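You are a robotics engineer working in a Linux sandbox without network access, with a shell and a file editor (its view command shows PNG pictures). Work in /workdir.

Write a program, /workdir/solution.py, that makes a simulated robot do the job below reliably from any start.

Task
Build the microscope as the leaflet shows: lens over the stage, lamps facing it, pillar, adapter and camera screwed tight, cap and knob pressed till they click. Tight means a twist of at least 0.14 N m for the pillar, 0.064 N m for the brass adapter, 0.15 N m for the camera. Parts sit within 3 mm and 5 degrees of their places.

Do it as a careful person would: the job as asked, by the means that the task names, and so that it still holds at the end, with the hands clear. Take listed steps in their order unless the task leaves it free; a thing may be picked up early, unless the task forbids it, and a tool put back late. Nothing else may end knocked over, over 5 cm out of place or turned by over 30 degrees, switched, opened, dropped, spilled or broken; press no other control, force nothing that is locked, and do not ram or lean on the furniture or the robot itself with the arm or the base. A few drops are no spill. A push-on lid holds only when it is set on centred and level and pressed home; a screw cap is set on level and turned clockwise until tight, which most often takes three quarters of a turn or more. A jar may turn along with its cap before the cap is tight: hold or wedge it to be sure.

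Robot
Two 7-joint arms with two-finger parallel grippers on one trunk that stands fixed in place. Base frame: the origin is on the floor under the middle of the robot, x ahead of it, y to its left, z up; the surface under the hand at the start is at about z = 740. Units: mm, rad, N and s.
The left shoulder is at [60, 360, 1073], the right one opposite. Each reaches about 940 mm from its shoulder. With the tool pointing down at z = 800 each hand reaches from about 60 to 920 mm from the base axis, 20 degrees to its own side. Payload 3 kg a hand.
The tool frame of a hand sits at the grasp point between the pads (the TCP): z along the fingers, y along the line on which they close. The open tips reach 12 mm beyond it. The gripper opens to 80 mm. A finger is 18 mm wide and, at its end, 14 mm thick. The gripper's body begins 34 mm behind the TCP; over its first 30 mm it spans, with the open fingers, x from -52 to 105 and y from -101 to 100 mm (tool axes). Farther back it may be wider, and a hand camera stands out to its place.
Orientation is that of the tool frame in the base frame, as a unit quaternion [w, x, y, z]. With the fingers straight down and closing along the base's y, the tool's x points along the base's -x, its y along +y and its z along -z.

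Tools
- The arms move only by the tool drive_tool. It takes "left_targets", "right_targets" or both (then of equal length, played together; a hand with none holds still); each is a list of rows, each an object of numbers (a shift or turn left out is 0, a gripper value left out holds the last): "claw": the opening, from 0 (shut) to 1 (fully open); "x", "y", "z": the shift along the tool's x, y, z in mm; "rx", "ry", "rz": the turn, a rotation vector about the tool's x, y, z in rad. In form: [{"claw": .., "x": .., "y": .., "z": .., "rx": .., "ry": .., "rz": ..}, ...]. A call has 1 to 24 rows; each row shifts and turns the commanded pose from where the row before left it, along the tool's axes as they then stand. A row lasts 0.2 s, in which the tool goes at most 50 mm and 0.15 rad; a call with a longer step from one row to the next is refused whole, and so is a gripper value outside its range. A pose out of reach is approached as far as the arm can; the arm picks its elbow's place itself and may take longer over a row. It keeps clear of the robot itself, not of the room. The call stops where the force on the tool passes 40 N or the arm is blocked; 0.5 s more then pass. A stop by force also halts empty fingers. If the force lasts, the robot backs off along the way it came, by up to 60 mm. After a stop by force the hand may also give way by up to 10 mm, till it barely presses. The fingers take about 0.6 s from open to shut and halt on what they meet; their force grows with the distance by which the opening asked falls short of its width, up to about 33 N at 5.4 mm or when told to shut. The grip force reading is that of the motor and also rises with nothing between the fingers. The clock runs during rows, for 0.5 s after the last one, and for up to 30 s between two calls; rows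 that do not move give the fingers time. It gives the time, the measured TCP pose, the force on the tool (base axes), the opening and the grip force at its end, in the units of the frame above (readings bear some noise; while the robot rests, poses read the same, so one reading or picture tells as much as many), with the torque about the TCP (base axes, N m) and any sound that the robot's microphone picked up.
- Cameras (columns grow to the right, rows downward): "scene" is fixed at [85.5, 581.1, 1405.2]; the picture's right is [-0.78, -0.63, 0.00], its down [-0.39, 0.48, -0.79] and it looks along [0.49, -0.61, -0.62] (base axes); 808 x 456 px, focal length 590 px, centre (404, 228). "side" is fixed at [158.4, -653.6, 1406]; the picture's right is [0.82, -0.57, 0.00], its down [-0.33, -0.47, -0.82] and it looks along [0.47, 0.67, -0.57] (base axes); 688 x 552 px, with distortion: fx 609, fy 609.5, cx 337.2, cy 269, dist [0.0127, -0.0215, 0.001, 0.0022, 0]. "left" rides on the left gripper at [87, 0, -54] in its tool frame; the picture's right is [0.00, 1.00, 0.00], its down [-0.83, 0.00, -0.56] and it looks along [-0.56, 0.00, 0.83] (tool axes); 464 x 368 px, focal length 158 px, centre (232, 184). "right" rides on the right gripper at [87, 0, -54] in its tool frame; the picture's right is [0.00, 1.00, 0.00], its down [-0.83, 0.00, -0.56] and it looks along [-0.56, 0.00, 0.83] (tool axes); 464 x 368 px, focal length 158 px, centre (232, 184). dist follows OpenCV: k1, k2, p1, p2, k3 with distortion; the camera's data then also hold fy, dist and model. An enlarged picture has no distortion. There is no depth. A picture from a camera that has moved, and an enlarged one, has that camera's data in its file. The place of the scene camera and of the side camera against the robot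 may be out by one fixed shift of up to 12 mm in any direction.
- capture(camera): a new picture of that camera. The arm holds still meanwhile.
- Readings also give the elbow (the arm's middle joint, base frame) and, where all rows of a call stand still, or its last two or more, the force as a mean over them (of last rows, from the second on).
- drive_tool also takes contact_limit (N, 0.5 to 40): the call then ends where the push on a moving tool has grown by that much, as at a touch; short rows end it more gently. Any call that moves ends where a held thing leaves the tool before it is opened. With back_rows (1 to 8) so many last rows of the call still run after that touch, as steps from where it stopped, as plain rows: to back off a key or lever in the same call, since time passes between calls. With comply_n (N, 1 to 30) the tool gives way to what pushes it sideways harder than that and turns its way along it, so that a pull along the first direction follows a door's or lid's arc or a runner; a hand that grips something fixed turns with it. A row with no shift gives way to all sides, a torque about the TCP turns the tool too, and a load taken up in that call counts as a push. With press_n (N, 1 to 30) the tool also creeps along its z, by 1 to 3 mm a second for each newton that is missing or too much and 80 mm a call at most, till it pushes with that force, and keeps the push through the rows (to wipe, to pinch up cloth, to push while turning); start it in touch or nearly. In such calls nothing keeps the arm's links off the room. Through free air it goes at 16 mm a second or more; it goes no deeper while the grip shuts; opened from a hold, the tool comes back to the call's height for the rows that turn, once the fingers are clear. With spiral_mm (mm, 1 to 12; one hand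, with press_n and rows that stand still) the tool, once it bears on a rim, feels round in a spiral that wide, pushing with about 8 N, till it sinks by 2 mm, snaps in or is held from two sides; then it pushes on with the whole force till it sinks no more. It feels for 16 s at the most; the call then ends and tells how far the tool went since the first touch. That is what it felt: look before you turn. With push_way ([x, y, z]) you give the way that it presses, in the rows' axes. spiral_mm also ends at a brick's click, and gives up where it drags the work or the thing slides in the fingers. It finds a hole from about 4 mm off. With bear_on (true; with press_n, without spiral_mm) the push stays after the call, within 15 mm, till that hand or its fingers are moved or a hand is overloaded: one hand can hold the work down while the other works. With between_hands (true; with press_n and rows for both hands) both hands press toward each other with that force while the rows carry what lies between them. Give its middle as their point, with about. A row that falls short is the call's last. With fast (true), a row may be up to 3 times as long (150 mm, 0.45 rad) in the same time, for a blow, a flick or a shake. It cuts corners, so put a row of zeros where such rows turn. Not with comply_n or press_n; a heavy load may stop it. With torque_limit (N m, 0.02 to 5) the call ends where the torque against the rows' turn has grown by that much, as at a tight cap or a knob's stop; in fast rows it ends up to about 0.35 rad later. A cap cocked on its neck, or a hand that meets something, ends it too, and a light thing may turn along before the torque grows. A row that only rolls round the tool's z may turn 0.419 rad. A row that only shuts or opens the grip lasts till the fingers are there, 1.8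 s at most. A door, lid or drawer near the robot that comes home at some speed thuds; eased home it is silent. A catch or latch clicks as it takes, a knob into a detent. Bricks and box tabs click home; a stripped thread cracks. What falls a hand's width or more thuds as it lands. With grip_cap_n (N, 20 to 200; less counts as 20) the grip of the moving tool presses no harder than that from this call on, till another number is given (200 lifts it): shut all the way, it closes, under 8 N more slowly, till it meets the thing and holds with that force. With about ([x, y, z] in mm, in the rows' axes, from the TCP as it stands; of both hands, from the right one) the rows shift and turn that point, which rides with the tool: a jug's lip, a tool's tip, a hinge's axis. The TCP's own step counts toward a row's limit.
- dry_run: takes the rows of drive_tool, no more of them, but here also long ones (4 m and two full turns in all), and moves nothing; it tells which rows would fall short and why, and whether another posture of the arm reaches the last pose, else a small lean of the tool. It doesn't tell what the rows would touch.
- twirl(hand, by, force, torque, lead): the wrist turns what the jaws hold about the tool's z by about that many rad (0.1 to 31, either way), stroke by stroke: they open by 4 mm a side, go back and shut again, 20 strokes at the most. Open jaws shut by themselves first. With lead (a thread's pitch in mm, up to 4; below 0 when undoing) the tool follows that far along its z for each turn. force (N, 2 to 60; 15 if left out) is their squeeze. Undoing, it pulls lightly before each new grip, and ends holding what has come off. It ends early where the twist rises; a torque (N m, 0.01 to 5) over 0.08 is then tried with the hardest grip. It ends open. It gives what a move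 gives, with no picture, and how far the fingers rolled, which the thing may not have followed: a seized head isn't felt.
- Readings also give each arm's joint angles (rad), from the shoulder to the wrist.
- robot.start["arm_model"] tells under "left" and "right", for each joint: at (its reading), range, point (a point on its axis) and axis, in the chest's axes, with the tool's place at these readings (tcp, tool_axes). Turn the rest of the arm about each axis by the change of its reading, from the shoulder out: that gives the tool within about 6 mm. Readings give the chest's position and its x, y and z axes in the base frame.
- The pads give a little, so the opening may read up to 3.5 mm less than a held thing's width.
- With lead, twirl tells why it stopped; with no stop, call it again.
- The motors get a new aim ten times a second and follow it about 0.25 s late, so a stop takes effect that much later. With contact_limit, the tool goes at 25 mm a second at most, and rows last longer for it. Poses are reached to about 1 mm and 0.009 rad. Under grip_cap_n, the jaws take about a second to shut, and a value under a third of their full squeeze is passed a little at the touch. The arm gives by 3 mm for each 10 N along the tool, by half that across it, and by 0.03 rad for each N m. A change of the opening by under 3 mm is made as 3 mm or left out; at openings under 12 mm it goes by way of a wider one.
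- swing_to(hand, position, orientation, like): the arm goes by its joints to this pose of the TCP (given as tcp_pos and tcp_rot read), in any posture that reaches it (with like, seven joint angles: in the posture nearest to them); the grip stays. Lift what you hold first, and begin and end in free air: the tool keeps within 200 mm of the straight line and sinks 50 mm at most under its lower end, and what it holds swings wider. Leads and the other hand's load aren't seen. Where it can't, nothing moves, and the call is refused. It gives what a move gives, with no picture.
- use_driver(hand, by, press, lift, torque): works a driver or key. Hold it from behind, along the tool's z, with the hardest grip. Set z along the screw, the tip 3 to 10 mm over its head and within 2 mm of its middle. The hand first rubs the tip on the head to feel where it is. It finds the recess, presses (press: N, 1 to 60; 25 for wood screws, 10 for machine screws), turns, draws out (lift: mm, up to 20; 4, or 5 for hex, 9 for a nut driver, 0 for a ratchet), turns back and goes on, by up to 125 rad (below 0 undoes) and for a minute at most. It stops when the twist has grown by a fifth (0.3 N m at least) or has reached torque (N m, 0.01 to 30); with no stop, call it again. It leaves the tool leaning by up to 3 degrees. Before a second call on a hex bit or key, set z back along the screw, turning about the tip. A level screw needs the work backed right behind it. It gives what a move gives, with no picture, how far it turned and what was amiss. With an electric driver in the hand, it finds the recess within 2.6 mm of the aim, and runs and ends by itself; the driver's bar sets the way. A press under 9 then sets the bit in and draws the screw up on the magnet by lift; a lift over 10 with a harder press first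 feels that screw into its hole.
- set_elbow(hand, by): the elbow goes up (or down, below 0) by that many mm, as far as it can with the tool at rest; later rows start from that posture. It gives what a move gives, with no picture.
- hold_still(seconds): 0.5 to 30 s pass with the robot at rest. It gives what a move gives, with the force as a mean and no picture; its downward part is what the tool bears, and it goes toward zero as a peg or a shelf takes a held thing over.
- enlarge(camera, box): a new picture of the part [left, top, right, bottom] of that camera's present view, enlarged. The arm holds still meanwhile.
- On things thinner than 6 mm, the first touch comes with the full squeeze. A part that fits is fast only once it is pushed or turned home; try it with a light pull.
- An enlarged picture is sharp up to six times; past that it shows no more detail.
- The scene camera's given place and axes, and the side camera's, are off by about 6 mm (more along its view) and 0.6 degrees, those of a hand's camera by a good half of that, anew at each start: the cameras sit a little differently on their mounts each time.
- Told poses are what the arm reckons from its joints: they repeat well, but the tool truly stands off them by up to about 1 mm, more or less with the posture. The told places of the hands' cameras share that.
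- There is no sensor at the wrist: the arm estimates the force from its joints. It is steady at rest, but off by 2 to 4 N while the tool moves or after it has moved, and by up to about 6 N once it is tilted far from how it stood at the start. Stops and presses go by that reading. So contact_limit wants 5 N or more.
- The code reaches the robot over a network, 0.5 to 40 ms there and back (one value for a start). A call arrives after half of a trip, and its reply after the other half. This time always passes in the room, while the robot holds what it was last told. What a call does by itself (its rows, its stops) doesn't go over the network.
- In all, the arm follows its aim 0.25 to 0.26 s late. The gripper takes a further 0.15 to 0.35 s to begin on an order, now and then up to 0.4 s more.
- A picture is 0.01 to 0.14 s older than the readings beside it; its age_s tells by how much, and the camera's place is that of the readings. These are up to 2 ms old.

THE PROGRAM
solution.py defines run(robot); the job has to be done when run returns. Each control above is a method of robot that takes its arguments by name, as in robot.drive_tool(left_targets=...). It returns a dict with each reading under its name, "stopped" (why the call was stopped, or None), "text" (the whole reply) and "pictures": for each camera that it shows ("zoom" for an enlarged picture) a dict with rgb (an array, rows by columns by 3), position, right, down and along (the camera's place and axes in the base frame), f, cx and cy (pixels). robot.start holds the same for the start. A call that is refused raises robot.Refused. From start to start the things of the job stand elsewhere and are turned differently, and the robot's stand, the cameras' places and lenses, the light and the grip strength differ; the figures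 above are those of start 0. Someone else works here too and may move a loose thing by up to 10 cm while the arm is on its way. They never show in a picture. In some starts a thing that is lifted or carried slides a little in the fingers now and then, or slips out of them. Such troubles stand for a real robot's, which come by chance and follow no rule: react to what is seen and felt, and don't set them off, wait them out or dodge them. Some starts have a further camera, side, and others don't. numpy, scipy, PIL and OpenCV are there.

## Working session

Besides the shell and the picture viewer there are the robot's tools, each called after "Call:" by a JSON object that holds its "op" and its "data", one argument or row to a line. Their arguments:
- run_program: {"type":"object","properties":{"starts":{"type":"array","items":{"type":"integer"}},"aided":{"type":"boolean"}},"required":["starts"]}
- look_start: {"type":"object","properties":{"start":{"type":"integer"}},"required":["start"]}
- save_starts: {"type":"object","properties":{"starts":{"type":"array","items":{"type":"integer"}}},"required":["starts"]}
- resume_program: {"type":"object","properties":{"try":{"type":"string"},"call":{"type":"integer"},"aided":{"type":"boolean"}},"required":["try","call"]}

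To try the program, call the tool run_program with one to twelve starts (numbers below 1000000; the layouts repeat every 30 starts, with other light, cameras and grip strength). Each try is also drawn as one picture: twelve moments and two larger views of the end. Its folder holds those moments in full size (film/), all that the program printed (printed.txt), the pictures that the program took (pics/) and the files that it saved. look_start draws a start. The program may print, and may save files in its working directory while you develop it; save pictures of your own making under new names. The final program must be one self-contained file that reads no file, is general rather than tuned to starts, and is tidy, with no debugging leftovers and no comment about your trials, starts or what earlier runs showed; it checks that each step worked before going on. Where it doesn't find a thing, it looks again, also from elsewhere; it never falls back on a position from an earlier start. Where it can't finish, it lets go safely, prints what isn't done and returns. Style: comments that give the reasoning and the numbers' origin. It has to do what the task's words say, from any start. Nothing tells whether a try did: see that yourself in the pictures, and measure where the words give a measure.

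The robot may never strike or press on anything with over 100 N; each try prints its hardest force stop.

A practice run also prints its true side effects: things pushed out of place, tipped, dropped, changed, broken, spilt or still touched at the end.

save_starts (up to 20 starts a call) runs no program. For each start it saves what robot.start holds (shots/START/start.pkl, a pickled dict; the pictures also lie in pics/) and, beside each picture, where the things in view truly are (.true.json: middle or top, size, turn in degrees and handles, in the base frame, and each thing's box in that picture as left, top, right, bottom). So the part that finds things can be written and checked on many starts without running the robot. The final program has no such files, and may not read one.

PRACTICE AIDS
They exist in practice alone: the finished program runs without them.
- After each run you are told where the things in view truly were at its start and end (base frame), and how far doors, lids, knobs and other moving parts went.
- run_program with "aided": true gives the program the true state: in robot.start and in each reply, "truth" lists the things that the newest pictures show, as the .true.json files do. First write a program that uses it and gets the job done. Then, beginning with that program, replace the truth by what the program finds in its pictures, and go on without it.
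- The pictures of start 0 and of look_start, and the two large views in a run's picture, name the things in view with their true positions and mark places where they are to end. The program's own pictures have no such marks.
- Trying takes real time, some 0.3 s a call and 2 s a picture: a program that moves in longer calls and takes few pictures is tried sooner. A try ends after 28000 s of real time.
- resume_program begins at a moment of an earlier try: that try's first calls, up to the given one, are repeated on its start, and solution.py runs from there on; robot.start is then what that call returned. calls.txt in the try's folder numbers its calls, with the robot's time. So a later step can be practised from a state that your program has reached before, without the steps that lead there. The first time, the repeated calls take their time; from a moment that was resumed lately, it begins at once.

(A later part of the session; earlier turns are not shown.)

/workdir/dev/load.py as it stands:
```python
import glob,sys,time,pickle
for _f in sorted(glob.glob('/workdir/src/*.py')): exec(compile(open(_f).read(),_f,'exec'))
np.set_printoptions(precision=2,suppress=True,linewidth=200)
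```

```bash
cd /workdir && cat src/o_run.py; cat dev/wrap.py
```

```text
# ----------------------------------------------------------------------------
# The job
# ----------------------------------------------------------------------------

TRIES = 9


def swing_of(bench):
    """The angle about the pillar by which the focus arm's ring is off the stage."""
    ring = apply(inverse(bench.foot.pose) @ bench.focus_arm.pose, (-PILLAR_X, 0, RING_TOP))
    return math.atan2(-ring[1], PILLAR_X - ring[0])


def carry_riders(bench, motion):
    """Follow a motion of the focus arm with all that is built on it."""
    for rider in {*bench.fixed, bench.focus_arm}:
        if rider.model in RIDERS:
            rider.pose = motion @ rider.pose


def hang_focus_arm(bench, swing):
    """Follow the focus arm to its place at that swing. A measured tilt is too rough to turn a thread about, so it
    takes the one that the play of its collar gives it: 1.1 mm over the collar's height of 33.5 mm."""
    collar = bench.foot.pose @ pose((PILLAR_X, 0, 74), turn(Z * swing))
    carry_riders(bench, collar @ pose((0.55, 0, 0.6), turn(-Y * 1.1 / 33.5)) @ inverse(bench.focus_arm.pose))


def centre_lens(bench, hand):
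    """Swing the focus arm over the stage by the part that is still in the fingers."""
    pivot, angle = bench.focus_arm.pose[:3, 3], swing_of(bench)
    if abs(angle) * PILLAR_X > 0.6:
        motion = pose(pivot, turn(-angle * Z)) @ pose(-pivot)
        carry_riders(bench, motion)
        hand.move(motion @ hand.pose, step=2, linger=2)


def measure_swing(bench, hand):
    """Find how far the focus arm has swung. The lamps stop the lens at about ten degrees; only if the arm isn't
    within that is it sought all round, in wider pictures, and then measured again."""
    arm = bench.focus_arm
    for border, reach in ((18, 15), (90, 96), (18, 15)):
        views, foot_views = close_ups(hand, arm, border, also=bench.foot)
        bench.refit(bench.foot, foot_views)
        before = arm.pose
        guesses = [before @ pose(rotation=turn(Z * angle * DEG)) for angle in range(-reach, reach + 1, 3)]
        share = bench.best_fit(arm, guesses, views, (1.5, 1.5, 1, 0.015, 0.015, 0.02))
        swing, arm.pose = swing_of(bench), before
        if share > SURE:
            hang_focus_arm(bench, swing)
            if reach == 15:
                return
    raise Trouble("the focus arm is not on the pillar as it should be")


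def survey(bench, hand):
    """After trouble, the foot may have been shoved and the focus arm swung."""
    if bench.focus_arm in bench.fixed:
        measure_swing(bench, hand)
    else:
        bench.refit(bench.foot, close_ups(hand, bench.foot, 25))


def fault(bench, step, attempt):
    """What is amiss with a step, if anything. The task allows 3 mm and 5 degrees. Each part that goes on the focus arm
    swings it a little, so it is centred closely only with the last; the first attempts aim at half of what is allowed."""
    part, (aside, above, angle) = step.part, step.misfit()
    if aside > 2.5 or abs(above) > 2.5 or angle > 4.5 * DEG:
        return f"the {part.name} is not in its place"
    if (step.click or step.thread) and not step.fast:
        return f"the {part.name} is not fast"
    allowed = 5 if part.model is not CAMERA else 1.4 if attempt < 3 else 2.2
    if part.model in RIDERS and abs(swing_of(bench)) * PILLAR_X > allowed:
        return "the lens is not over the stage"
    return None


def inspect(bench, hand, step, attempt):
    """Look at the part on its mate from two sides."""
    part, model = step.part, step.part.model
    if model in RIDERS:
        measure_swing(bench, hand)
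    if pose_gap(part.pose, step.seat_near(part.pose))[0] > 6 and model is not FOCUS_ARM:  # it has slid or swung there
        part.pose = step.seat_near(part.pose)
    views, mate_views = close_ups(hand, part, also=step.mate)
    bench.refit(step.mate, mate_views)
    if bench.best_fit(part, [part.pose, step.seat_near(part.pose)], views,
                      np.repeat([2, min(0.05, 2 / model.radius)], 3)) < SURE:
        raise Trouble(f"the {part.name} does not show in its place")
    aside, above, angle = step.misfit()
    print(f"The {part.name} is {aside:.1f} mm aside, {above:.1f} mm above and {angle / DEG:.1f} degrees off its seat.")
    if amiss := fault(bench, step, attempt):
        raise Trouble(amiss)
    if model.round:  # its yaw doesn't show, and its tilt is known better from its seat
        part.pose = pose(part.middle, step.seat[:3, :3]) @ pose(-model.middle)
    elif model is FOCUS_ARM:
        hang_focus_arm(bench, swing_of(bench))


def fit_part(bench, step):
    """Put the part in, or go on with it where it is on its mate already. Gives the hand that did it."""
    part, again = step.part, step.engaged()
    if again:
        if step.thread:  # a thread holds it straight
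            part.pose = pose(part.middle, step.seat_near(part.pose)[:3, :3]) @ pose(-part.model.middle)
        hand = regrip(bench, step)
    else:
        step.fast, step.turned, hand = False, 0.0, fetch(bench, step)
        insert(bench, hand, step)
    try:
        if step.thread and not step.fast:
            screw(bench, hand, step)
        elif again and not step.fast and not lower(hand, step, step.seat_near(part.pose), 0):
            raise Trouble(f"the {part.name} does not go home")
        if part.model in RIDERS:
            with contextlib.suppress(Bump):  # the inspection will tell what has come of it
                centre_lens(bench, hand)
    finally:
        let_go(hand, release_seated)
    if part.model in SLIDES:
        part.pose = step.seat_near(part.pose)
    return hand


def build_in(bench, step, attempt):
    """Do a step and check it. One that was done before is only checked."""
    part, hand = step.part, nearer_hands(bench.rig, step.seat[:3, 3])[0]
    if part in bench.fixed:
        bench.fixed.remove(part)
    else:
        if attempt:
            survey(bench, hand)
        part.likely = step.likely()
        locate(bench, part)
        if fault(bench, step, attempt):
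            hand = fit_part(bench, step)
    inspect(bench, hand, step, attempt)
    part.margin = 1.0
    bench.fixed.append(part)
    for either in bench.rig.hands:
        either.mishaps.clear()


def free_hands(bench, steps, attempt):
    """After trouble: leave a part that is on its mate there, and put any other down; at last just where it is."""
    for hand, step in itertools.product(bench.rig.hands, steps):
        if hand.held is step.part:
            if step.mate in bench.fixed and step.engaged():
                let_go(hand, release_seated)
            elif attempt < TRIES - 2:
                lay_aside(bench, hand)
            else:
                hand.move(shifted(hand.aim, (TABLE_HEIGHT - hand.aim[2, 3]) * Z), step=5, contact_limit=TOUCH)
                let_go(hand)


def persist(bench, steps, work):
    """Try the work, with empty hands, till it goes without trouble. Gives whether it did."""
    for attempt in range(TRIES):
        try:
            free_hands(bench, steps, attempt)
            work(attempt)
            return True
        except Trouble as trouble:
            print(f"Trouble: {trouble}.")
    return False


def run(robot):
    bench = Bench(Rig(robot))
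    if not persist(bench, [], functools.partial(explore, bench)):
        print("Not done: the kit was not found, and nothing was built.")
        return
    steps = leaflet_steps(bench)
    # The lamps only stand in their sockets, where a swinging lens may hit them, so they get a second look at the end.
    for step in steps + [step for step in steps if step.part.model in (LAMP, CAMERA)]:
        if step.part.model is PILLAR:
            persist(bench, steps, lambda _: clear_behind_foot(bench))
        if not persist(bench, steps, functools.partial(build_in, bench, step)):
            break
    persist(bench, steps, lambda _: [hand.park() for hand in bench.rig.hands])
    left = [step.part.name for step in steps if step.part not in bench.fixed]
    print(f"Not done: {', '.join(left)}." if left else "The microscope is built.")
"""development wrapper: logs and records a run of the program in src"""
import sys; sys.path.insert(0,'/workdir/dev')
exec(open('/workdir/dev/load.py').read())
from rec import Rec
import traceback
_run=run; G=globals(); S={}
def desc(k): t=k.at@k.grip.tool; return '%s tilt%d z%.0f lean%.0f yaw%.0f o%.0f c%.1f'%(k.hand.side[0],k.grip.tilt,k.grip.tool[2,3],np.degrees(angle_between(t[:3,2],-Z)),np.degrees(heading(t[:3,1]))-90,k.opening-k.grip.width,k.cost)
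def show(a):
    if isinstance(a,Dock): return desc(a)
    if isinstance(a,Step): a=a.part
    if isinstance(a,Thing): return a.name+(' None' if a.pose is None else ' %s t%.0f'%(a.middle.round(1),np.degrees(angle_between(a.pose[:3,2],Z))))
    if isinstance(a,Hand): return a.side[0]
    if isinstance(a,(bool,int,float,np.bool_,np.floating)): return '%.2f'%a
    return ''
def traced(name,after=False):
    f=G[name]
    def g(*a,**k):
        if not after: S['R'].log(name,*filter(None,map(show,a)))
        r=f(*a,**k)
        if after: S['R'].log(name,*filter(None,map(show,a)),'->',show(r))
        return r
    G[name]=g
for n in 'take put_down hand_over insert screw regrip search_bench search_around lay_aside centre_lens drag make_room survey'.split():
    if n in G: traced(n)
for n in 'locate lower'.split(): traced(n,True)
def delta(a,b,m):
    return '%s %s'%((apply(b,m.middle)-apply(a,m.middle)).round(1),np.degrees(turn_vector(b[:3,:3]@a[:3,:3].T)).round(1))
def moved(name,pick):
    f=G[name]
    def g(*a,**k):
        t=pick(a); p=t.pose; r=f(*a,**k); S['R'].log('   ~',name,t.name,delta(p,t.pose,t.model),'%.2f'%S.get('share',0)); return r
    G[name]=g
_fit=fit_edges
def fit_edges(*a,**k):
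    r=_fit(*a,**k); S['share']=r[0]; return r
_ms=measure_swing
def measure_swing(B,h):
    _ms(B,h); S['R'].log('   ~ swing %.1f mm'%(swing_of(B)*90))
_bf=Bench.best_fit
def best_fit(*a,**k):
    S['share']=r=_bf(*a,**k); return r
Bench.best_fit=best_fit
_push=push
def push(hand,axis,force):
    _push(hand,axis,force); S['R'].log('   push',hand.read('mean force').round(),hand.pose[:3,3].round(1))
moved('glance',lambda a:a[2]); moved('sight_rider',lambda a:a[2]); moved('check_hold',lambda a:a[1].held)
_refit=Bench.refit
def refit(B,t,v):
    p=t.pose; _refit(B,t,v); S['R'].log('   ~ refit',t.name,delta(p,t.pose,t.model),'%.2f'%S.get('share',0))
Bench.refit=refit
_order=Hand._order
def order(s,control,aim,**k):
    try: return _order(s,control,aim,**k)
    finally:
        st=s.rig.reading.get('stopped'); heard=re.search(r'heard:[^\n|]*',s.rig.reading.get('text',''))
        if st or heard or 'press_n' in k: S['R'].log('   !',s.side[0],s.pose[:3,3].round(1),'F',s.read('wrist_force').round(),'w%.1f'%s.width,(st or '')[:70],heard.group(0) if heard else '')
Hand._order=order
_build=build_in
def build_in(bench,step,attempt):
    S['bench']=bench
    pickle.dump(state(bench),open('state_%04d.pkl'%S['R'].n,'wb')); S['R'].log('=====',step.part.name,'cpu%.0f'%(time.process_time()-S['R'].cpu)); _build(bench,step,attempt)
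def state(B):
    return dict(things=[(t.name,t.pose,t.margin,t.astray,t in B.fixed) for t in B.fixed[:4]+B.parts],hands=[(h.mount,h.cast,h.lens,{k:v for k,v in h.wide.items()}) for h in B.rig.hands],arm=B.rig.reading['arm_model'],order=[B.parts.index(s.part) for s in S['steps']],fast=[(s.fast,s.turned) for s in S['steps']])
def restore(B,st):
    for t,(n,p,m,a,f) in zip(B.fixed[:4]+B.parts,st['things']):
        t.pose,t.margin,t.astray=p,m,a
        if f and t not in B.fixed: B.fixed.append(t)
    for h,(m,c,l,w) in zip(B.rig.hands,st['hands']): h.mount,h.cast,h.lens,h.wide=m,c,l,w
_steps=leaflet_steps
def leaflet_steps(B):
    S['steps']=_steps(B); return list(S['steps'])
def run(robot):
    R=S['R']=Rec(robot); G['print']=R.log
    try: _run(R)
    except Exception: R.log(traceback.format_exc())
    R.log('end cpu%.0f'%(time.process_time()-R.cpu))

def resume(robot,folder,n,upto=None):
    """go on from a saved state"""
    import types
    st=pickle.load(open('/workdir/runs/%s/state_%04d.pkl'%(folder,n),'rb'))
    with open('/workdir/runs/%s/calls.pkl'%folder,'rb') as h: first=pickle.load(h)[2]
    start={**first,**robot.start}; start['arm_model']=first['arm_model']
    from rec import pics
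    start['pictures']=pics(first)['pictures']
    class P:
        Refused=robot.Refused
        def __getattr__(s,k): return getattr(robot,k)
    p=P(); p.start=start
    R=S['R']=Rec(p); G['print']=R.log
    try:
        B=Bench(Rig(R)); restore(B,st); steps=leaflet_steps(B)
        for s,i in zip(steps,st['order']): s.part=B.parts[i]; s.fast=s.part in B.fixed
        for s,(f,t) in zip(steps,st.get('fast',[])): s.fast,s.turned=f,t
        for s in [s for s in steps[:upto] if s.part not in B.fixed]+[s for s in steps if s.part.model in (LAMP,CAMERA) and not upto]:
            if not persist(B,steps,functools.partial(build_in,B,s)): break
        persist(B,steps,lambda _:[h.park() for h in B.rig.hands])
    except Exception: R.log(traceback.format_exc())
    R.log('end')

def undo_test(robot):
    """aided: after the build, turn the camera anticlockwise under growing pushes and see which joint gives"""
    run0(robot); B=S['bench']; R=S['R']; step=S['steps'][-1]
    def yaws(tag):
        r=R.capture(camera='scene'); t=r['truth']; t=t['things'] if isinstance(t,dict) else t
        R.log('TRUE',tag,{x['name']:x['yaw'] for x in t if any(k in x['name'] for k in('lens','adapter','camera'))})
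    try:
        yaws('end')
        hand=regrip(B,step); part=step.part
        frame=pose(part.pose[:3,3],step.seat_near(part.pose)[:3,:3]); axis=frame[:3,2]; held=inverse(frame)@hand.pose
        low,high=stroke_ends(hand,frame); R.log('ends',low,high)
        hand.follow(arc(hand,frame,low)); yaw=low; yaws('wound')
        for force in (8,12,16,20,24,28):
            with contextlib.suppress(Bump):
                push(hand,axis,force+1.5)
                hand.follow(arc(hand,pose((hand.aim@inverse(held))[:3,3],frame[:3,:3]),14*DEG),)
            yaw+=14*DEG; yaws('push %d F %.0f'%(force,hand.read('wrist_force')[2]))
            with contextlib.suppress(Bump): hand.move(frame@pose(rotation=turn(Z*yaw))@held,linger=1)
        let_go(hand)
    except Exception: R.log(traceback.format_exc())
run0=run
```

```bash
cd /workdir && ls runs | tail -40 | tr '\n' ' '; echo; for d in runs/04[1-4]_start*; do echo "== $d"; awk '/===== focus arm/{f=1} /===== cap/{f=0} f' $d/log.txt 2>/dev/null | grep -E '!|lower|Trouble' | cut -c1-130 | head -8; done
```

```text
033_start97 033_start98 033_start99 034_start91 035_start112 035_start114 035_start122 035_start126 035_start130 035_start133 035_start135 035_start138 035_start90 035_start93 035_start97 035_start98 036_start122 036_start133 036_start135 036_start138 037_start133 038_start133 039_start133 040_start139 040_start140 040_start141 040_start143 040_start145 040_start147 040_start148 040_start149 040_start151 042_start133 043_start133 044_start155 044_start161 044_start167 044_start173 044_start175 044_start181 
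== runs/042_start133
== runs/043_start133
== runs/044_start155
[607 t895] lower l focus arm [522.6  86.9 855.5] t1 0.00 -> 1.00
== runs/044_start161
[663 t948]    ! l [618.1 -15.4 947.9] F [-3.  1.  0.] w9.1 stopped in row 10 (left hand): the force on the tool changed by as muc 
[663 t948] lower l focus arm [679.5 -21.3 950.3] t1 0.00 -> 0.00
[675 t965]    ! l [617.1 -16.6 914.9] F [-3.  1. -3.] w9.1 stopped in row 18 (left hand): the force on the tool changed by as muc 
[675 t965] lower l focus arm [679.4 -21.6 915.6] t1 0.00 -> 0.00
[680 t969] Trouble: it doesn't show how the focus arm lies in the fingers.
[684 t980]    ! l [623.8 223.3 770.6] F [-2.  1.  0.] w8.4 stopped in row 3 (left hand): the force on the tool changed by as much 
[732 t1054]    ! l [618.1 -15.9 960.6] F [-1.  0. -2.] w9.1 stopped in row 7 (left hand): the force on the tool changed by as much
[732 t1054] lower l focus arm [680.3 -21.4 961.7] t1 0.00 -> 0.00
== runs/044_start167
[566 t792] lower l focus arm [623.5  36.4 855. ] t1 0.00 -> 1.00
== runs/044_start173
[657 t940]    ! l [517.3 211.1 794.3] F [1. 3. 1.] w0.0 stopped in row 1 (left hand): the held thing left the tool; the comman 
[657 t940] Trouble: the focus arm slipped out of the left hand.
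[709 t1016] lower l focus arm [621.5 -15.3 854.5] t1 0.00 -> 1.00
== runs/044_start175
[694 t1044] lower l focus arm [674.1 -14.5 853.9] t1 0.00 -> 1.00
== runs/044_start181
[648 t922] lower l focus arm [573.8  86.8 854.6] t1 0.00 -> 1.00
```

```bash
cd /workdir && cat dev/mc.py; cat dev/plan.py; cat dev/cl.py; cat dev/tl.sh
```

```text
"""offline: drop a part at random and plan its fetch.  python3 dev/mc.py ZONE seed count [part]"""
import sys; _a=sys.argv; sys.argv=['x']
exec(open('/workdir/dev/plan.py').read())
WORLDS=sorted(f[-6:-4] for f in glob.glob('/workdir/dev/worlds/*.pkl'))
def settle(B,p,xy,att):
    m=p.model; pts=(m.shell-m.middle)@att.T+np.r_[xy,0]; gap=B.floor(pts)-pts[:,2]; low=pts[:,2]<pts[:,2].min()+1.5
    if np.ptp(B.floor(pts[low]))>1 or gap.max()-gap[low].max()>0.5 or B.floor(pts).min()<500: return None
    return pose(np.r_[xy,gap.max()]-att@m.middle,att)
def scene(zone,seed,only=None):
    rng=np.random.default_rng(seed); n=rng.choice(WORLDS); rig,B=load_world(n); steps=leaflet_steps(B)
    k=rng.choice([i for i,s in enumerate(steps) if not only or s.part.name in only]); p=steps[k].part
    for s in steps[:k]:
        s.part.pose=s.seat@pose(rotation=turn(-1.9*DEG*Y*(s.part.model is FOCUS_ARM))); s.part.margin=1.0; B.fixed.append(s.part)
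    for q in B.loose(but=[p]):
        if k>=4 and B.behind_foot(q.middle) and q.model is not PILLAR: q.pose=None
    m=p.model; p.margin=1.0
    for _ in range(5000):
        down={PILLAR:[X],LAMP:[Y,-Y,-X],FOCUS_ARM:[-Z,-Z,Z],DISC:[Z,-Z],CAP:[Z,-Z,Z,-Z,X],CAMERA:[Z,-Z,X]}.get(m,[-Z,Z,X,X,X]); down=down[rng.integers(len(down))]
        if m is LENS: down={0:unit(X-0.09*Z),1:-Z}[int(abs(down[2]))]
        yaw=rng.uniform(0,6.3); att=turn(Z*yaw)@shortest_turn(down,-Z)
        x,y={'leaf':(rng.uniform(163,280),rng.uniform(-220,220)),'foot':(rng.uniform(-120,163),rng.uniform(-130,130)),'all':(rng.uniform(-170,260),rng.uniform(-350,380))}[zone]
        at=settle(B,p,apply(B.board.pose,(x,y,0))[:2],att)
        if at is None: continue
        p.pose=at
        if all(t.distance(apply(at,m.shell)+0.7*Z,5).min()-0*t.margin>-t.margin for t in rig.known(but=[p])): return n,rig,B,steps[k]
def trial(zone,seed,only=None,verbose=False):
    global pick_up,put_down,locate,hand_over,drag
    n,rig,B,st=scene(zone,seed,only); p=st.part; out=[]; cur=[0]
    def pick_up(b,q,k): out.append('take '+q.name[:4]); cur[0]=q; q.pose=k.at; k.hand.dock=k; k.hand.held=q; return k.hand
    def put_down(h,spots):
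        k=next(docks(h,cur[0],[(at,h.dock.grip,c) for at,c in spots]),None)
        if not k: raise Trouble('no spot')
        out.append('DOWN'); cur[0].pose=k.at; h.held=None
    def locate(b,q): pass
    def drag(b,q,k,sh,*tw):
        out.append('DRAG %s%s'%(sh[:2].round(),' %.0f'%(tw[0]/DEG) if tw else '')); q.pose=q.model.changed(q.pose,np.r_[sh,0,0,tw[0] if tw else 0])
    def hand_over(b,g,t): out.append('PASS'); t.hand.dock=t
    Hand.park=Hand.back_off=lambda s:None; t0=time.time()
    where='%s t%.0f ax%.0f leaf%.0f'%(apply(inverse(B.board.pose),p.middle).round(),np.degrees(angle_between(p.pose[:3,2],Z)),np.degrees(wrap(heading(p.pose[:3,2]),math.pi)),-apply(inverse(B.leaflet.pose),p.middle)[0])
    try: fetch(B,st); ok=True
    except Trouble as e: ok=False; out.append(str(e)[:20])
    print('OK  ' if ok else 'FAIL',zone,seed,n,p.name,where,'%.0fs'%(time.time()-t0),'|'.join(out),flush=True)
if len(_a)>3:
    for s in range(int(_a[2]),int(_a[2])+int(_a[3])): trial(_a[1],s,_a[4:])
"""offline: plan every fetch for the collected starts.  python3 dev/plan.py b|v 31 34 ..."""
exec(open('/workdir/dev/st.py').read())
exec(open('/workdir/dev/data.py').read().split('\n',2)[2])
import os
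def world(d):
    f='/workdir/dev/worlds/%s.pkl'%d[-2:]
    if not os.path.exists(f):
        rig,V,T,B=bench(d)
        if os.path.exists('/tmp/world_%s.pkl'%d[-2:]):
            for p,a in zip(B.parts,pickle.load(open('/tmp/world_%s.pkl'%d[-2:],'rb'))): p.pose=a
        else:
            vs=[v for v in V if v.tag[0] in('leaflet','survey')]; B.assign(B.parts,vs,B.area(PART_AREA))
            for p in B.parts:
                c=[v for v in V if v.tag[0]==TN.get(p.name,p.name) and np.linalg.norm(p.middle-v.tag[1])<35]; old=p.pose
                if c and B.pinpoint(p,c)<SURE: p.pose=old
        with open(d+'/calls.pkl','rb') as h: start=pickle.load(h)[2]
        pickle.dump((start,[t.pose for t in B.fixed[:4]+B.parts]),open(f,'wb'))
    return load_world(d[-2:])
def load_world(n):
    start,P=pickle.load(open('/workdir/dev/worlds/%s.pkl'%n,'rb')); rig=Rig(Fake(start)); B=Bench(rig)
    for t,a in zip(B.fixed[:4]+B.parts,P): t.pose=a
    for p in B.parts: p.margin=3.0
    return rig,B
def plan_all(rig,B,name,brief=True,only=None):
    global pick_up,put_down,locate,hand_over,drag
    out=[]
    def pick_up(b,p,k): out.append('take '+desc(k)); cur[0]=p; out[-1]=p.name[:4]+' '+out[-1]; p.pose=k.at; k.hand.dock=k; k.hand.held=p; return k.hand
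    def put_down(h,spots):
        k=next(docks(h,cur[0],[(at,h.dock.grip,c) for at,c in spots]))
        out.append('DOWN '+desc(k)+' at %s t%.0f'%((inverse(B.board.pose)@k.at)[:2,3].round(),np.degrees(angle_between(k.at[:3,2],Z)))); cur[0].pose=k.at; h.held=None
    def locate(b,p): pass
    def drag(b,p,k,sh): out.append('DRAG %s %s'%(desc(k),sh.round())); p.pose=shifted(p.pose,sh)
    def hand_over(b,g,t): out.append('PASS '+desc(g)+' > '+desc(t)+' at %s'%g.at[:3,3].round()); t.hand.dock=t
    Hand.park=Hand.back_off=lambda s:None; cur=[0]
    for st in leaflet_steps(B):
        out.clear(); t0=time.time()
        if st.part.model is PILLAR: clear_behind_foot(B)
        cur[0]=p=st.part
        if p.pose is None: print(name,p.name,'UNSEEN'); p.pose=st.seat; continue
        t=np.degrees(angle_between(p.pose[:3,2],Z)); where=(inverse(B.board.pose)@p.pose@pose(p.model.middle))[:3,3].round()
        try:
            if only and p.name not in only: raise KeyError
            h=fetch(B,st); k=next(docks(h,p,st.places(h.dock.grip))); out.append('put '+desc(k)+' h%.0f'%(inverse(st.seat)@k.at)[2,3])
            p.pose=st.seat_near(k.at)
        except Trouble as e: out.append('FAIL '+str(e)); p.pose=st.seat
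        except KeyError: p.pose=st.seat; out.append('skip')
        if p.model.round: p.pose=st.seat
        if p.model is FOCUS_ARM: p.pose=st.seat@pose(rotation=turn(-1.9*DEG*Y))
        for h in rig.hands: h.held=None
        p.margin=1.0; B.fixed.append(p)
        if out[-1]!='skip' and (not brief or len(out)>4-(out[1:2]or[''])[0].startswith('xx') or 'DRAG' in out[0] or (p.model is PILLAR and len(out)>2) or 'FAIL' in out[-1] or time.time()-t0>15): print(name,p.name[:6],where,'t%.0f %.1fs'%(t,time.time()-t0),' | '.join(out),flush=True)
def main():
    os.makedirs('/workdir/dev/worlds',exist_ok=True)
    for n in sys.argv[2:]:
        ds=[d for d in DS if d[-2:]==n]
        plan_all(*(world(ds[0]) if ds else load_world(n)),n,sys.argv[1]=='b')
def topview(B,centre,span=130,px=420,extra=()):
    g=np.linspace(-span,span,px); P=np.stack(np.meshgrid(-g,-g,indexing='ij'),-1).reshape(-1,2)+centre[:2]
    O=np.column_stack([P,np.full(len(P),1200.)]); ray=np.tile([0,0,-500.],(len(P),1)); H=np.full(len(P),700.); C=np.zeros((len(P),3))
    pal=np.array([(60,60,60),(230,230,230),(230,40,40),(220,180,40),(40,80,240),(70,130,200),(60,140,100),(150,150,130)])
    for t in B.scenery()+list(extra):
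        b=inverse(t.pose); e=t.model.entries(apply(b,O),ray@t.pose[:3,:3]); h=1200-500*e.min(0); m=h>H
        H[m]=h[m]; C[m]=pal[np.array([s.colour for s in t.model.solids])[e.argmin(0)[m]]]
    H=H.reshape(px,px); im=(C.reshape(px,px,3)*np.clip(0.7+(H[...,None]-748)/60,0.4,1.1)).clip(0,255).astype('u1')
    im[np.abs(cv2.Laplacian(H,-1))>2]=0
    return im
def from_run(run,k=0):
    rig,B,steps=load_state(run,k); d=glob.glob('/workdir/runs/'+run)[0]
    with open(d+'/calls.pkl','rb') as h: start=pickle.load(h)[2]
    return start,[t.pose for t in B.fixed[:4]+B.parts]
if __name__=='__main__' and len(sys.argv)>2: main()
"""python3 dev/cl.py RUN first last : the calls in brief"""
import sys,glob,re; sys.path.insert(0,'/workdir/dev')
from rec import *
from scipy.spatial.transform import Rotation as R_
d=glob.glob('/workdir/runs/*'+sys.argv[1])[-1]; n=0; np.set_printoptions(precision=1,suppress=True,linewidth=200)
for name,a,r in calls(d)[1:]:
    if 'refused' in r: continue
    n+=1
    if int(sys.argv[2])<=n<=int(sys.argv[3]) and name not in('enlarge',):
        s=a.get('hand') or ('right' if 'right_targets' in a else 'left'); rows=a.get(s+'_targets',[])
        tot={k:round(sum(x.get(k,0) for x in rows),2) for k in('x','y','z','rz','claw')}; tot={k:v for k,v in tot.items() if abs(v)>.04}
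        m=R_.from_quat(np.roll(r[s+'_tcp_rot'],-1)).as_matrix()
        print(n,name[:5],s[0],len(rows),' '.join('%s%g'%kv for kv in tot.items()),*['%s=%s'%(k[:5],v) for k,v in a.items() if k in('contact_limit','torque_limit','press_n')],'|',np.array(r[s+'_tcp_pos']),'yaw%.0f'%np.degrees(np.arctan2(m[1,1],m[0,1])),'ax',np.degrees(m[:2,2]),'F',np.array(r.get(s+'_mean force',r[s+'_wrist_force'])).round(),'T%.2f'%r[s+'_wrist_torque'][2],'w%.1f'%r[s+'_width'],(r['stopped'] or '')[11:14],(r['stopped'] or '').split(':')[-1][:32])
# troubles of a run: sh dev/tl.sh 030
for d in /workdir/runs/$1*; do echo "## ${d##*_}: $(tail -2 $d/log.txt | sed 's/\[[^]]*\] //' | tr '\n' ' ' | cut -c1-70) swing $(grep '~ swing' $d/log.txt | tail -1 | awk '{print $5}')"; grep 'Trouble\|REFUSED\|Error\|passed its\|thud\|crack\|\] drag' $d/log.txt | sed -e 's/stopped in row [0-9]* ([a-z]* hand): //' -e 's/Trouble: //' -e 's/ t[0-9]*\]/]/' -e 's/the force on the tool passed its limit.*/LIMIT/' -e 's/  */ /g' | cut -c1-${2:-100} | head -${3:-9}; done
```

```bash
cd /workdir && python3 dev/cl.py 044_start161 652 690 | cut -c1-170; sed -n '/^\[6[4-9][0-9] /p' runs/044_start161/log.txt | cut -c1-150 | head -50
```

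```text
652 swing l 0  | [ 566.7  -15.1 1041.1] yaw156 ax [0.1 0.1] F [-1.  1. -2.] T-0.08 w8.9  
653 swing l 0  | [617.1 -15.3 990.8] yaw156 ax [ 0.2 -0. ] F [-1.  1. -2.] T-0.09 w8.9  
654 hold_ l 0  | [617.1 -15.1 991.1] yaw156 ax [ 0.2 -0. ] F [-0.  1. -2.] T-0.09 w9.1  
657 drive l 1 x-0.27 y-0.53 z15.22 | [618.1 -15.6 976.2] yaw155 ax [-1.5 -0.3] F [-1.  2. -2.] T-0.10 w9.1  
658 hold_ l 0  | [617.7 -15.4 975.8] yaw155 ax [-1.2 -0.5] F [-2.  2. -2.] T-0.08 w9.1  
662 drive l 1 x-0.42 y-0.53 z0.06 | [618.5 -15.8 976.1] yaw154 ax [-1.3 -0.4] F [-2.  1. -3.] T-0.12 w9.1  
663 drive l 24 x-1.45 y-1.5 z93.35 conta=8.0 | [618.1 -15.4 947.9] yaw155 ax [-0.2 -0.5] F [-3.  1.  0.] T-0.21 w9.1 row  the force on the tool changed b
664 drive l 2 x0.7 y0.61 z-43.99 | [618.6 -15.  992.4] yaw155 ax [-1.  -0.8] F [-1.  1. -3.] T-0.22 w9.1  
665 swing l 0  | [616.9 -15.5 991. ] yaw155 ax [ 0.1 -0.1] F [-1. -1. -2.] T-0.13 w9.1  
666 hold_ l 0  | [616.9 -15.4 991.2] yaw155 ax [ 0.1 -0.1] F [-1. -1. -2.] T-0.13 w8.9  
669 drive l 1 x-0.12 y-0.3 z15.22 | [617.8 -16.4 975.9] yaw154 ax [-2.  -1.4] F [ 1.  0. -1.] T-0.01 w8.9  
670 hold_ l 0  | [617.7 -16.  975.6] yaw154 ax [-2.1 -1.3] F [ 1.  0. -2.] T-0.02 w9.1  
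674 drive l 1 x0.31 y-0.32 z-0.6 | [617.6 -15.9 976.3] yaw154 ax [-2.1 -1.3] F [ 0.  0. -2.] T-0.05 w9.1  
675 drive l 24 x-3.35 y-2.17 z93.29 conta=8.0 | [617.1 -16.6 914.9] yaw155 ax [-2.  -1.3] F [-3.  1. -3.] T0.00 w9.1 row  the force on the tool changed b
676 drive l 4 x2.9 y1.69 z-79.93 | [614.7 -17.4 997.5] yaw155 ax [-2.7 -1. ] F [-12.   6.  -0.] T0.15 w10.8  
677 swing l 0  | [613.2 -17.7 995.2] yaw156 ax [-0.7 -0.2] F [-13.   1.   2.] T0.16 w10.8  
678 hold_ l 0  | [613.4 -17.3 995.1] yaw156 ax [-0.8 -0.2] F [-13.   2.   2.] T0.23 w10.3  
681 swing l 0  | [625.3 224.2 984.2] yaw90 ax [-0.1  0.2] F [-1.  0. -3.] T-0.04 w9.1  
682 swing l 0  | [625.8 223.6 795.3] yaw90 ax [ 0.3 -0.3] F [ 1.  2. -0.] T0.03 w8.9  
683 drive l 5 x0.19 y-0.31 z23.49 conta=8.0 | [624.4 223.7 771.5] yaw89 ax [-1.1 -0.3] F [-4.  2.  3.] T-0.01 w8.6  
684 drive l 6 x-0.25 z11 conta=6.0 | [623.8 223.3 770.6] yaw89 ax [-1.  -0.3] F [-2.  1.  0.] T0.01 w8.4 row  the force on the tool changed b
685 drive l 2 x0.64 y-0.12 | [623.9 223.3 770.7] yaw89 ax [-1.  -0.3] F [-2.  1. -0.] T0.01 w8.4  
686 drive l 3 claw0.32 | [624.  223.4 770.9] yaw89 ax [-1.  -0.2] F [-1.  2. -0.] T0.02 w11.5  
687 hold_ l 0  | [624.  223.4 770.8] yaw89 ax [-1.  -0.2] F [-1.  2. -0.] T0.02 w11.5  
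688 drive l 1 claw0.3 | [624.  223.4 770.9] yaw89 ax [-1.  -0.2] F [-1.  2. -0.] T0.02 w23.5  
689 drive l 2 z-44 | [624.6 223.4 813.9] yaw89 ax [-1.  -0.2] F [-2.  0. -2.] T0.08 w23.5  
690 swing l 0  | [ 506.2  456.1 1085.4] yaw90 ax [-0.8  2.9] F [-1.  1. -0.] T-0.18 w23.5  
[642 t917]    ~ glance focus arm [ 0.   0.2 -0. ] [-0. -0.  0.] 0.72
[650 t924]    ~ check_hold focus arm [ 0.1 -0.1  0.5] [-0.   0.2  0.5] 0.63
[650 t924] insert l focus arm [628.8 199.9 796.2] t0
[656 t934]    ~ check_hold focus arm [-0.2  0.6 -0.3] [ 0.1 -0.   0. ] 0.60
[660 t940]    ~ check_hold focus arm [-0.7  0.1 -0.1] [0.  0.2 0.3] 0.58
[661 t940]    ~ refit pillar [-0.1 -0.1 -0. ] [0. 0. 0.] 0.63
[663 t948]    ! l [618.1 -15.4 947.9] F [-3.  1.  0.] w9.1 stopped in row 10 (left hand): the force on the tool changed by as muc 
[663 t948] lower l focus arm [679.5 -21.3 950.3] t1 0.00 -> 0.00
[668 t950]    ~ check_hold focus arm [1.  0.5 0.8] [ 0.9 -0.8  0.2] 0.59
[672 t956]    ~ check_hold focus arm [-0.2  0.3 -0.6] [-0.  -0.  -0.1] 0.56
[673 t956]    ~ refit pillar [-0.  0. -0.] [0. 0. 0.] 0.41
[675 t965]    ! l [617.1 -16.6 914.9] F [-3.  1. -3.] w9.1 stopped in row 18 (left hand): the force on the tool changed by as muc 
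[675 t965] lower l focus arm [679.4 -21.6 915.6] t1 0.00 -> 0.00
[680 t969] Trouble: it doesn't show how the focus arm lies in the fingers.
[680 t969] lay_aside l
[680 t969] put_down l
[684 t980]    ! l [623.8 223.3 770.6] F [-2.  1.  0.] w8.4 stopped in row 3 (left hand): the force on the tool changed by as much 
[689 t986] ===== focus arm cpu110
[689 t986] survey r
[698 t1000]    ~ refit foot [0. 0. 0.] [0. 0. 0.] 0.26
```

```bash
cd /workdir && grep -n -B14 -A22 'no way to put' runs/044_start175/log.txt | head -70 | cut -c1-150; cat dev/st.py
```

```text
35-[207 t299]    ~ glance lamp [ 0.1 -0.1 -0.1] [ 0.1  0.  -0.1] 0.77
36-[214 t308]    ~ check_hold lamp [-0.   0.2  0.3] [-0.1 -0.1  0. ] 0.83
37-[214 t308] lay_aside r
38-[214 t308] put_down r
39-[218 t316]    ! r [ 666.  -248.3  761.6] F [-1. -2.  0.] w60.3 stopped in row 6 (right hand): the force on the tool changed by as muc 
40-[229 t328] locate lamp [ 665.7 -247.9  765.4] t90 -> 
41-[229 t328] take lamp [ 665.7 -247.9  765.4] t90 r tilt90 z23 lean1 yaw-240 o14 c0.0
42-[233 t334]    ~ glance lamp [ 0.  -0.1 -0.1] [0. 0. 0.] 0.86
43-[240 t342]    ~ check_hold lamp [-0.2 -0.   0.3] [-0.1 -0.1  0.2] 0.76
44-[240 t342] hand_over r tilt90 z23 lean45 yaw90 o14 c1.0 l tilt0 z55 lean45 yaw90 o14 c0.1
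45-[245 t346]    ~ check_hold lamp [-0.1 -1.3 -1.6] [-5.3 -0.4 -0. ] 0.77
46-[245 t346] Trouble: the lamp has slid in the fingers.
47-[245 t346] lay_aside r
48-[245 t346] put_down r
49:[245 t346] Trouble: there is no way to put the lamp in its place.
50-[245 t346] lay_aside r
51-[245 t346] put_down r
52:[245 t346] Trouble: there is no way to put the lamp in its place.
53-[245 t346] lay_aside r
54-[245 t346] put_down r
55:[245 t346] Trouble: there is no way to put the lamp in its place.
56-[245 t346] lay_aside r
57-[245 t346] put_down r
58:[245 t346] Trouble: there is no way to put the lamp in its place.
59-[245 t346] lay_aside r
60-[245 t346] put_down r
61:[245 t346] Trouble: there is no way to put the lamp in its place.
62-[245 t346] lay_aside r
63-[245 t346] put_down r
64:[245 t346] Trouble: there is no way to put the lamp in its place.
65-[246 t365]    ! r [561.  -19.2 791.9] F [-2.  0.  3.] w17.4 stopped in row 21 (right hand): the force on the tool changed by as mu 
66-[251 t370] ===== lamp cpu86
67-[251 t370] survey r
68-[257 t378]    ~ refit foot [ 0.  -0.3  0.1] [0. 0. 0.] 0.83
69-[263 t386] locate lamp [544.4  -3.6 757.2] t91 -> 
70-[263 t386] make_room lamp [544.4  -3.6 757.2] t91
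71-[263 t386] take lamp [544.4  -3.6 757.2] t91 r tilt180 z30 lean6 yaw0 o14 c1.6
72-[267 t404]    ~ glance lamp [0.7 0.3 0.3] [ 0.1 -0.1 -0.1] 0.71
73-[274 t413]    ~ check_hold lamp [-0.1  0.5  0.1] [ 0.2 -1.   0. ] 0.74
74-[274 t413] lay_aside r
75-[274 t413] put_down r
76-[278 t422]    ! r [653.  132.6 765.7] F [ 0. -1. -1.] w60.3 stopped in row 6 (right hand): the force on the tool changed by as muc 
77-[295 t446] locate lamp [645.7 129.5 757.4] t90 -> 
78-[295 t446] make_room lamp [645.7 129.5 757.4] t90
79-[295 t446] take lamp [645.7 129.5 757.4] t90 l tilt180 z30 lean0 yaw30 o14 c0.0
80-[301 t485]    ~ glance lamp [ 0.4 -0.1  0.1] [ 0.  -0.1 -0. ] 0.82
81-[309 t495]    ~ check_hold lamp [ 0.4 -0.9 -7.5] [-0.8 -1.9 -0.8] 0.80
82-[309 t495] lay_aside l
83-[309 t495] put_down l
84-[313 t505]    ! l [651.8 140.3 769.7] F [-0.  1.  1.] w60.1 stopped in row 6 (left hand): the force on the tool changed by as much 
85-[324 t517] locate lamp [647.9 147.7 757.6] t90 -> 
86-[324 t517] take lamp [647.9 147.7 757.6] t90 l tilt90 z23 lean0 yaw30 o14 c0.0
"""offline: rebuild a bench from a saved state.  rig,B,steps=load_state('030_start32',k)"""
import sys; sys.path.insert(0,'/workdir/dev'); exec(open('/workdir/dev/load.py').read())
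from rec import *
from mont import mont
import collections
def desc(k): t=k.at@k.grip.tool; return '%s tilt%d z%.0f lean%.0f yaw%.0f o%.0f c%.1f'%(k.hand.side[0],k.grip.tilt,k.grip.tool[2,3],np.degrees(angle_between(t[:3,2],-Z)),np.degrees(heading(t[:3,1]))-90,k.opening-k.grip.width,k.cost)
def load_state(run,k=-1):
    d=glob.glob('/workdir/runs/'+run)[0]; fs=sorted(glob.glob(d+'/state_*.pkl')); f=fs[k] if abs(k)<50 else [x for x in fs if int(x[-8:-4])<=k][-1]; st=pickle.load(open(f,'rb'))
    with open(d+'/calls.pkl','rb') as h: rig=Rig(Fake(pickle.load(h)[2]))
    B=Bench(rig)
    for t,(n,p,m,a,fx) in zip(B.fixed[:4]+B.parts,st['things']):
        t.pose,t.margin,t.astray=p,m,a
        if fx and t not in B.fixed: B.fixed.append(t)
    for h,(m,c,l,w) in zip(rig.hands,st['hands']): h.mount,h.cast=m,c
    steps=leaflet_steps(B)
    for s,i in zip(steps,st['order']): s.part=B.parts[i]
    return rig,B,steps
def views(run,rig,lo,hi):
    C=[c for c in calls(glob.glob('/workdir/runs/'+run)[0])[1:] if 'refused' not in c[2]]; out=[]
    for n,(name,a,r) in enumerate(C[:hi],1):
        rig.reading.update(r)
        if n>=lo and name in('enlarge','capture'):
            v=View(list(pics(r)['pictures'].values())[0],rig.hands[a['camera']=='right']); v.n=n; out.append(v)
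    return out
def overlay(v,things,scenery=(),gamma=0.7,col=(255,0,255),im=None):
    if im is None: im=np.ascontiguousarray((255*(v.rgb/255.)**gamma).astype('u1'))
    for t in things:
        for q in v.project(v.edges_near(t,list(scenery),1)[0])[0]: cv2.circle(im,(int(q[0]*16),int(q[1]*16)),12,col,-1,cv2.LINE_AA,4)
    return im
def why(hand,part,at,grip,lift=True):
    tool=at@grip.tool; things=hand.rig.known(but=[part]); o=min(80,grip.width+8)
    for tag,w in(('room',o),('shut',grip.width)):
        r={t.name:hand.room([tool],[t],w)[0] for t in things}; n=min(r,key=r.get)
        if r[n]<LEAST_ROOM: return '%s %s %.1f'%(tag,n.replace(' ','_'),r[n])
    qs=hand.arm.solve([tool])[0]
    if not qs: return 'ik'
    r={t.name:hand.arm_room(qs[:1],[t])[0] for t in things}; n=min(r,key=r.get)
    if r[n]<0: return 'arm %s %.0f'%(n,r[n])
    wp=things+[Thing('',part.model,at)]
    if not(hand.way_out(tool,qs[0],-tool[:3,2],wp,o) or hand.way_out(tool,qs[0],Z,wp,o)): return 'empty'
    if not hand.way_out(tool,qs[0],Z,things,grip.width,(part.model,inverse(grip.tool))): return 'loaded'
    return 'ok'
def whys(hand,part,sel=lambda g:True):
    return dict(collections.Counter(' '.join(why(hand,part,t,g).split()[:2]) for t in twins(part.model,part.pose) for g in grips(part.model) if sel(g) and (t@g.tool)[2,2]<-math.cos(STEEPEST)))
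```

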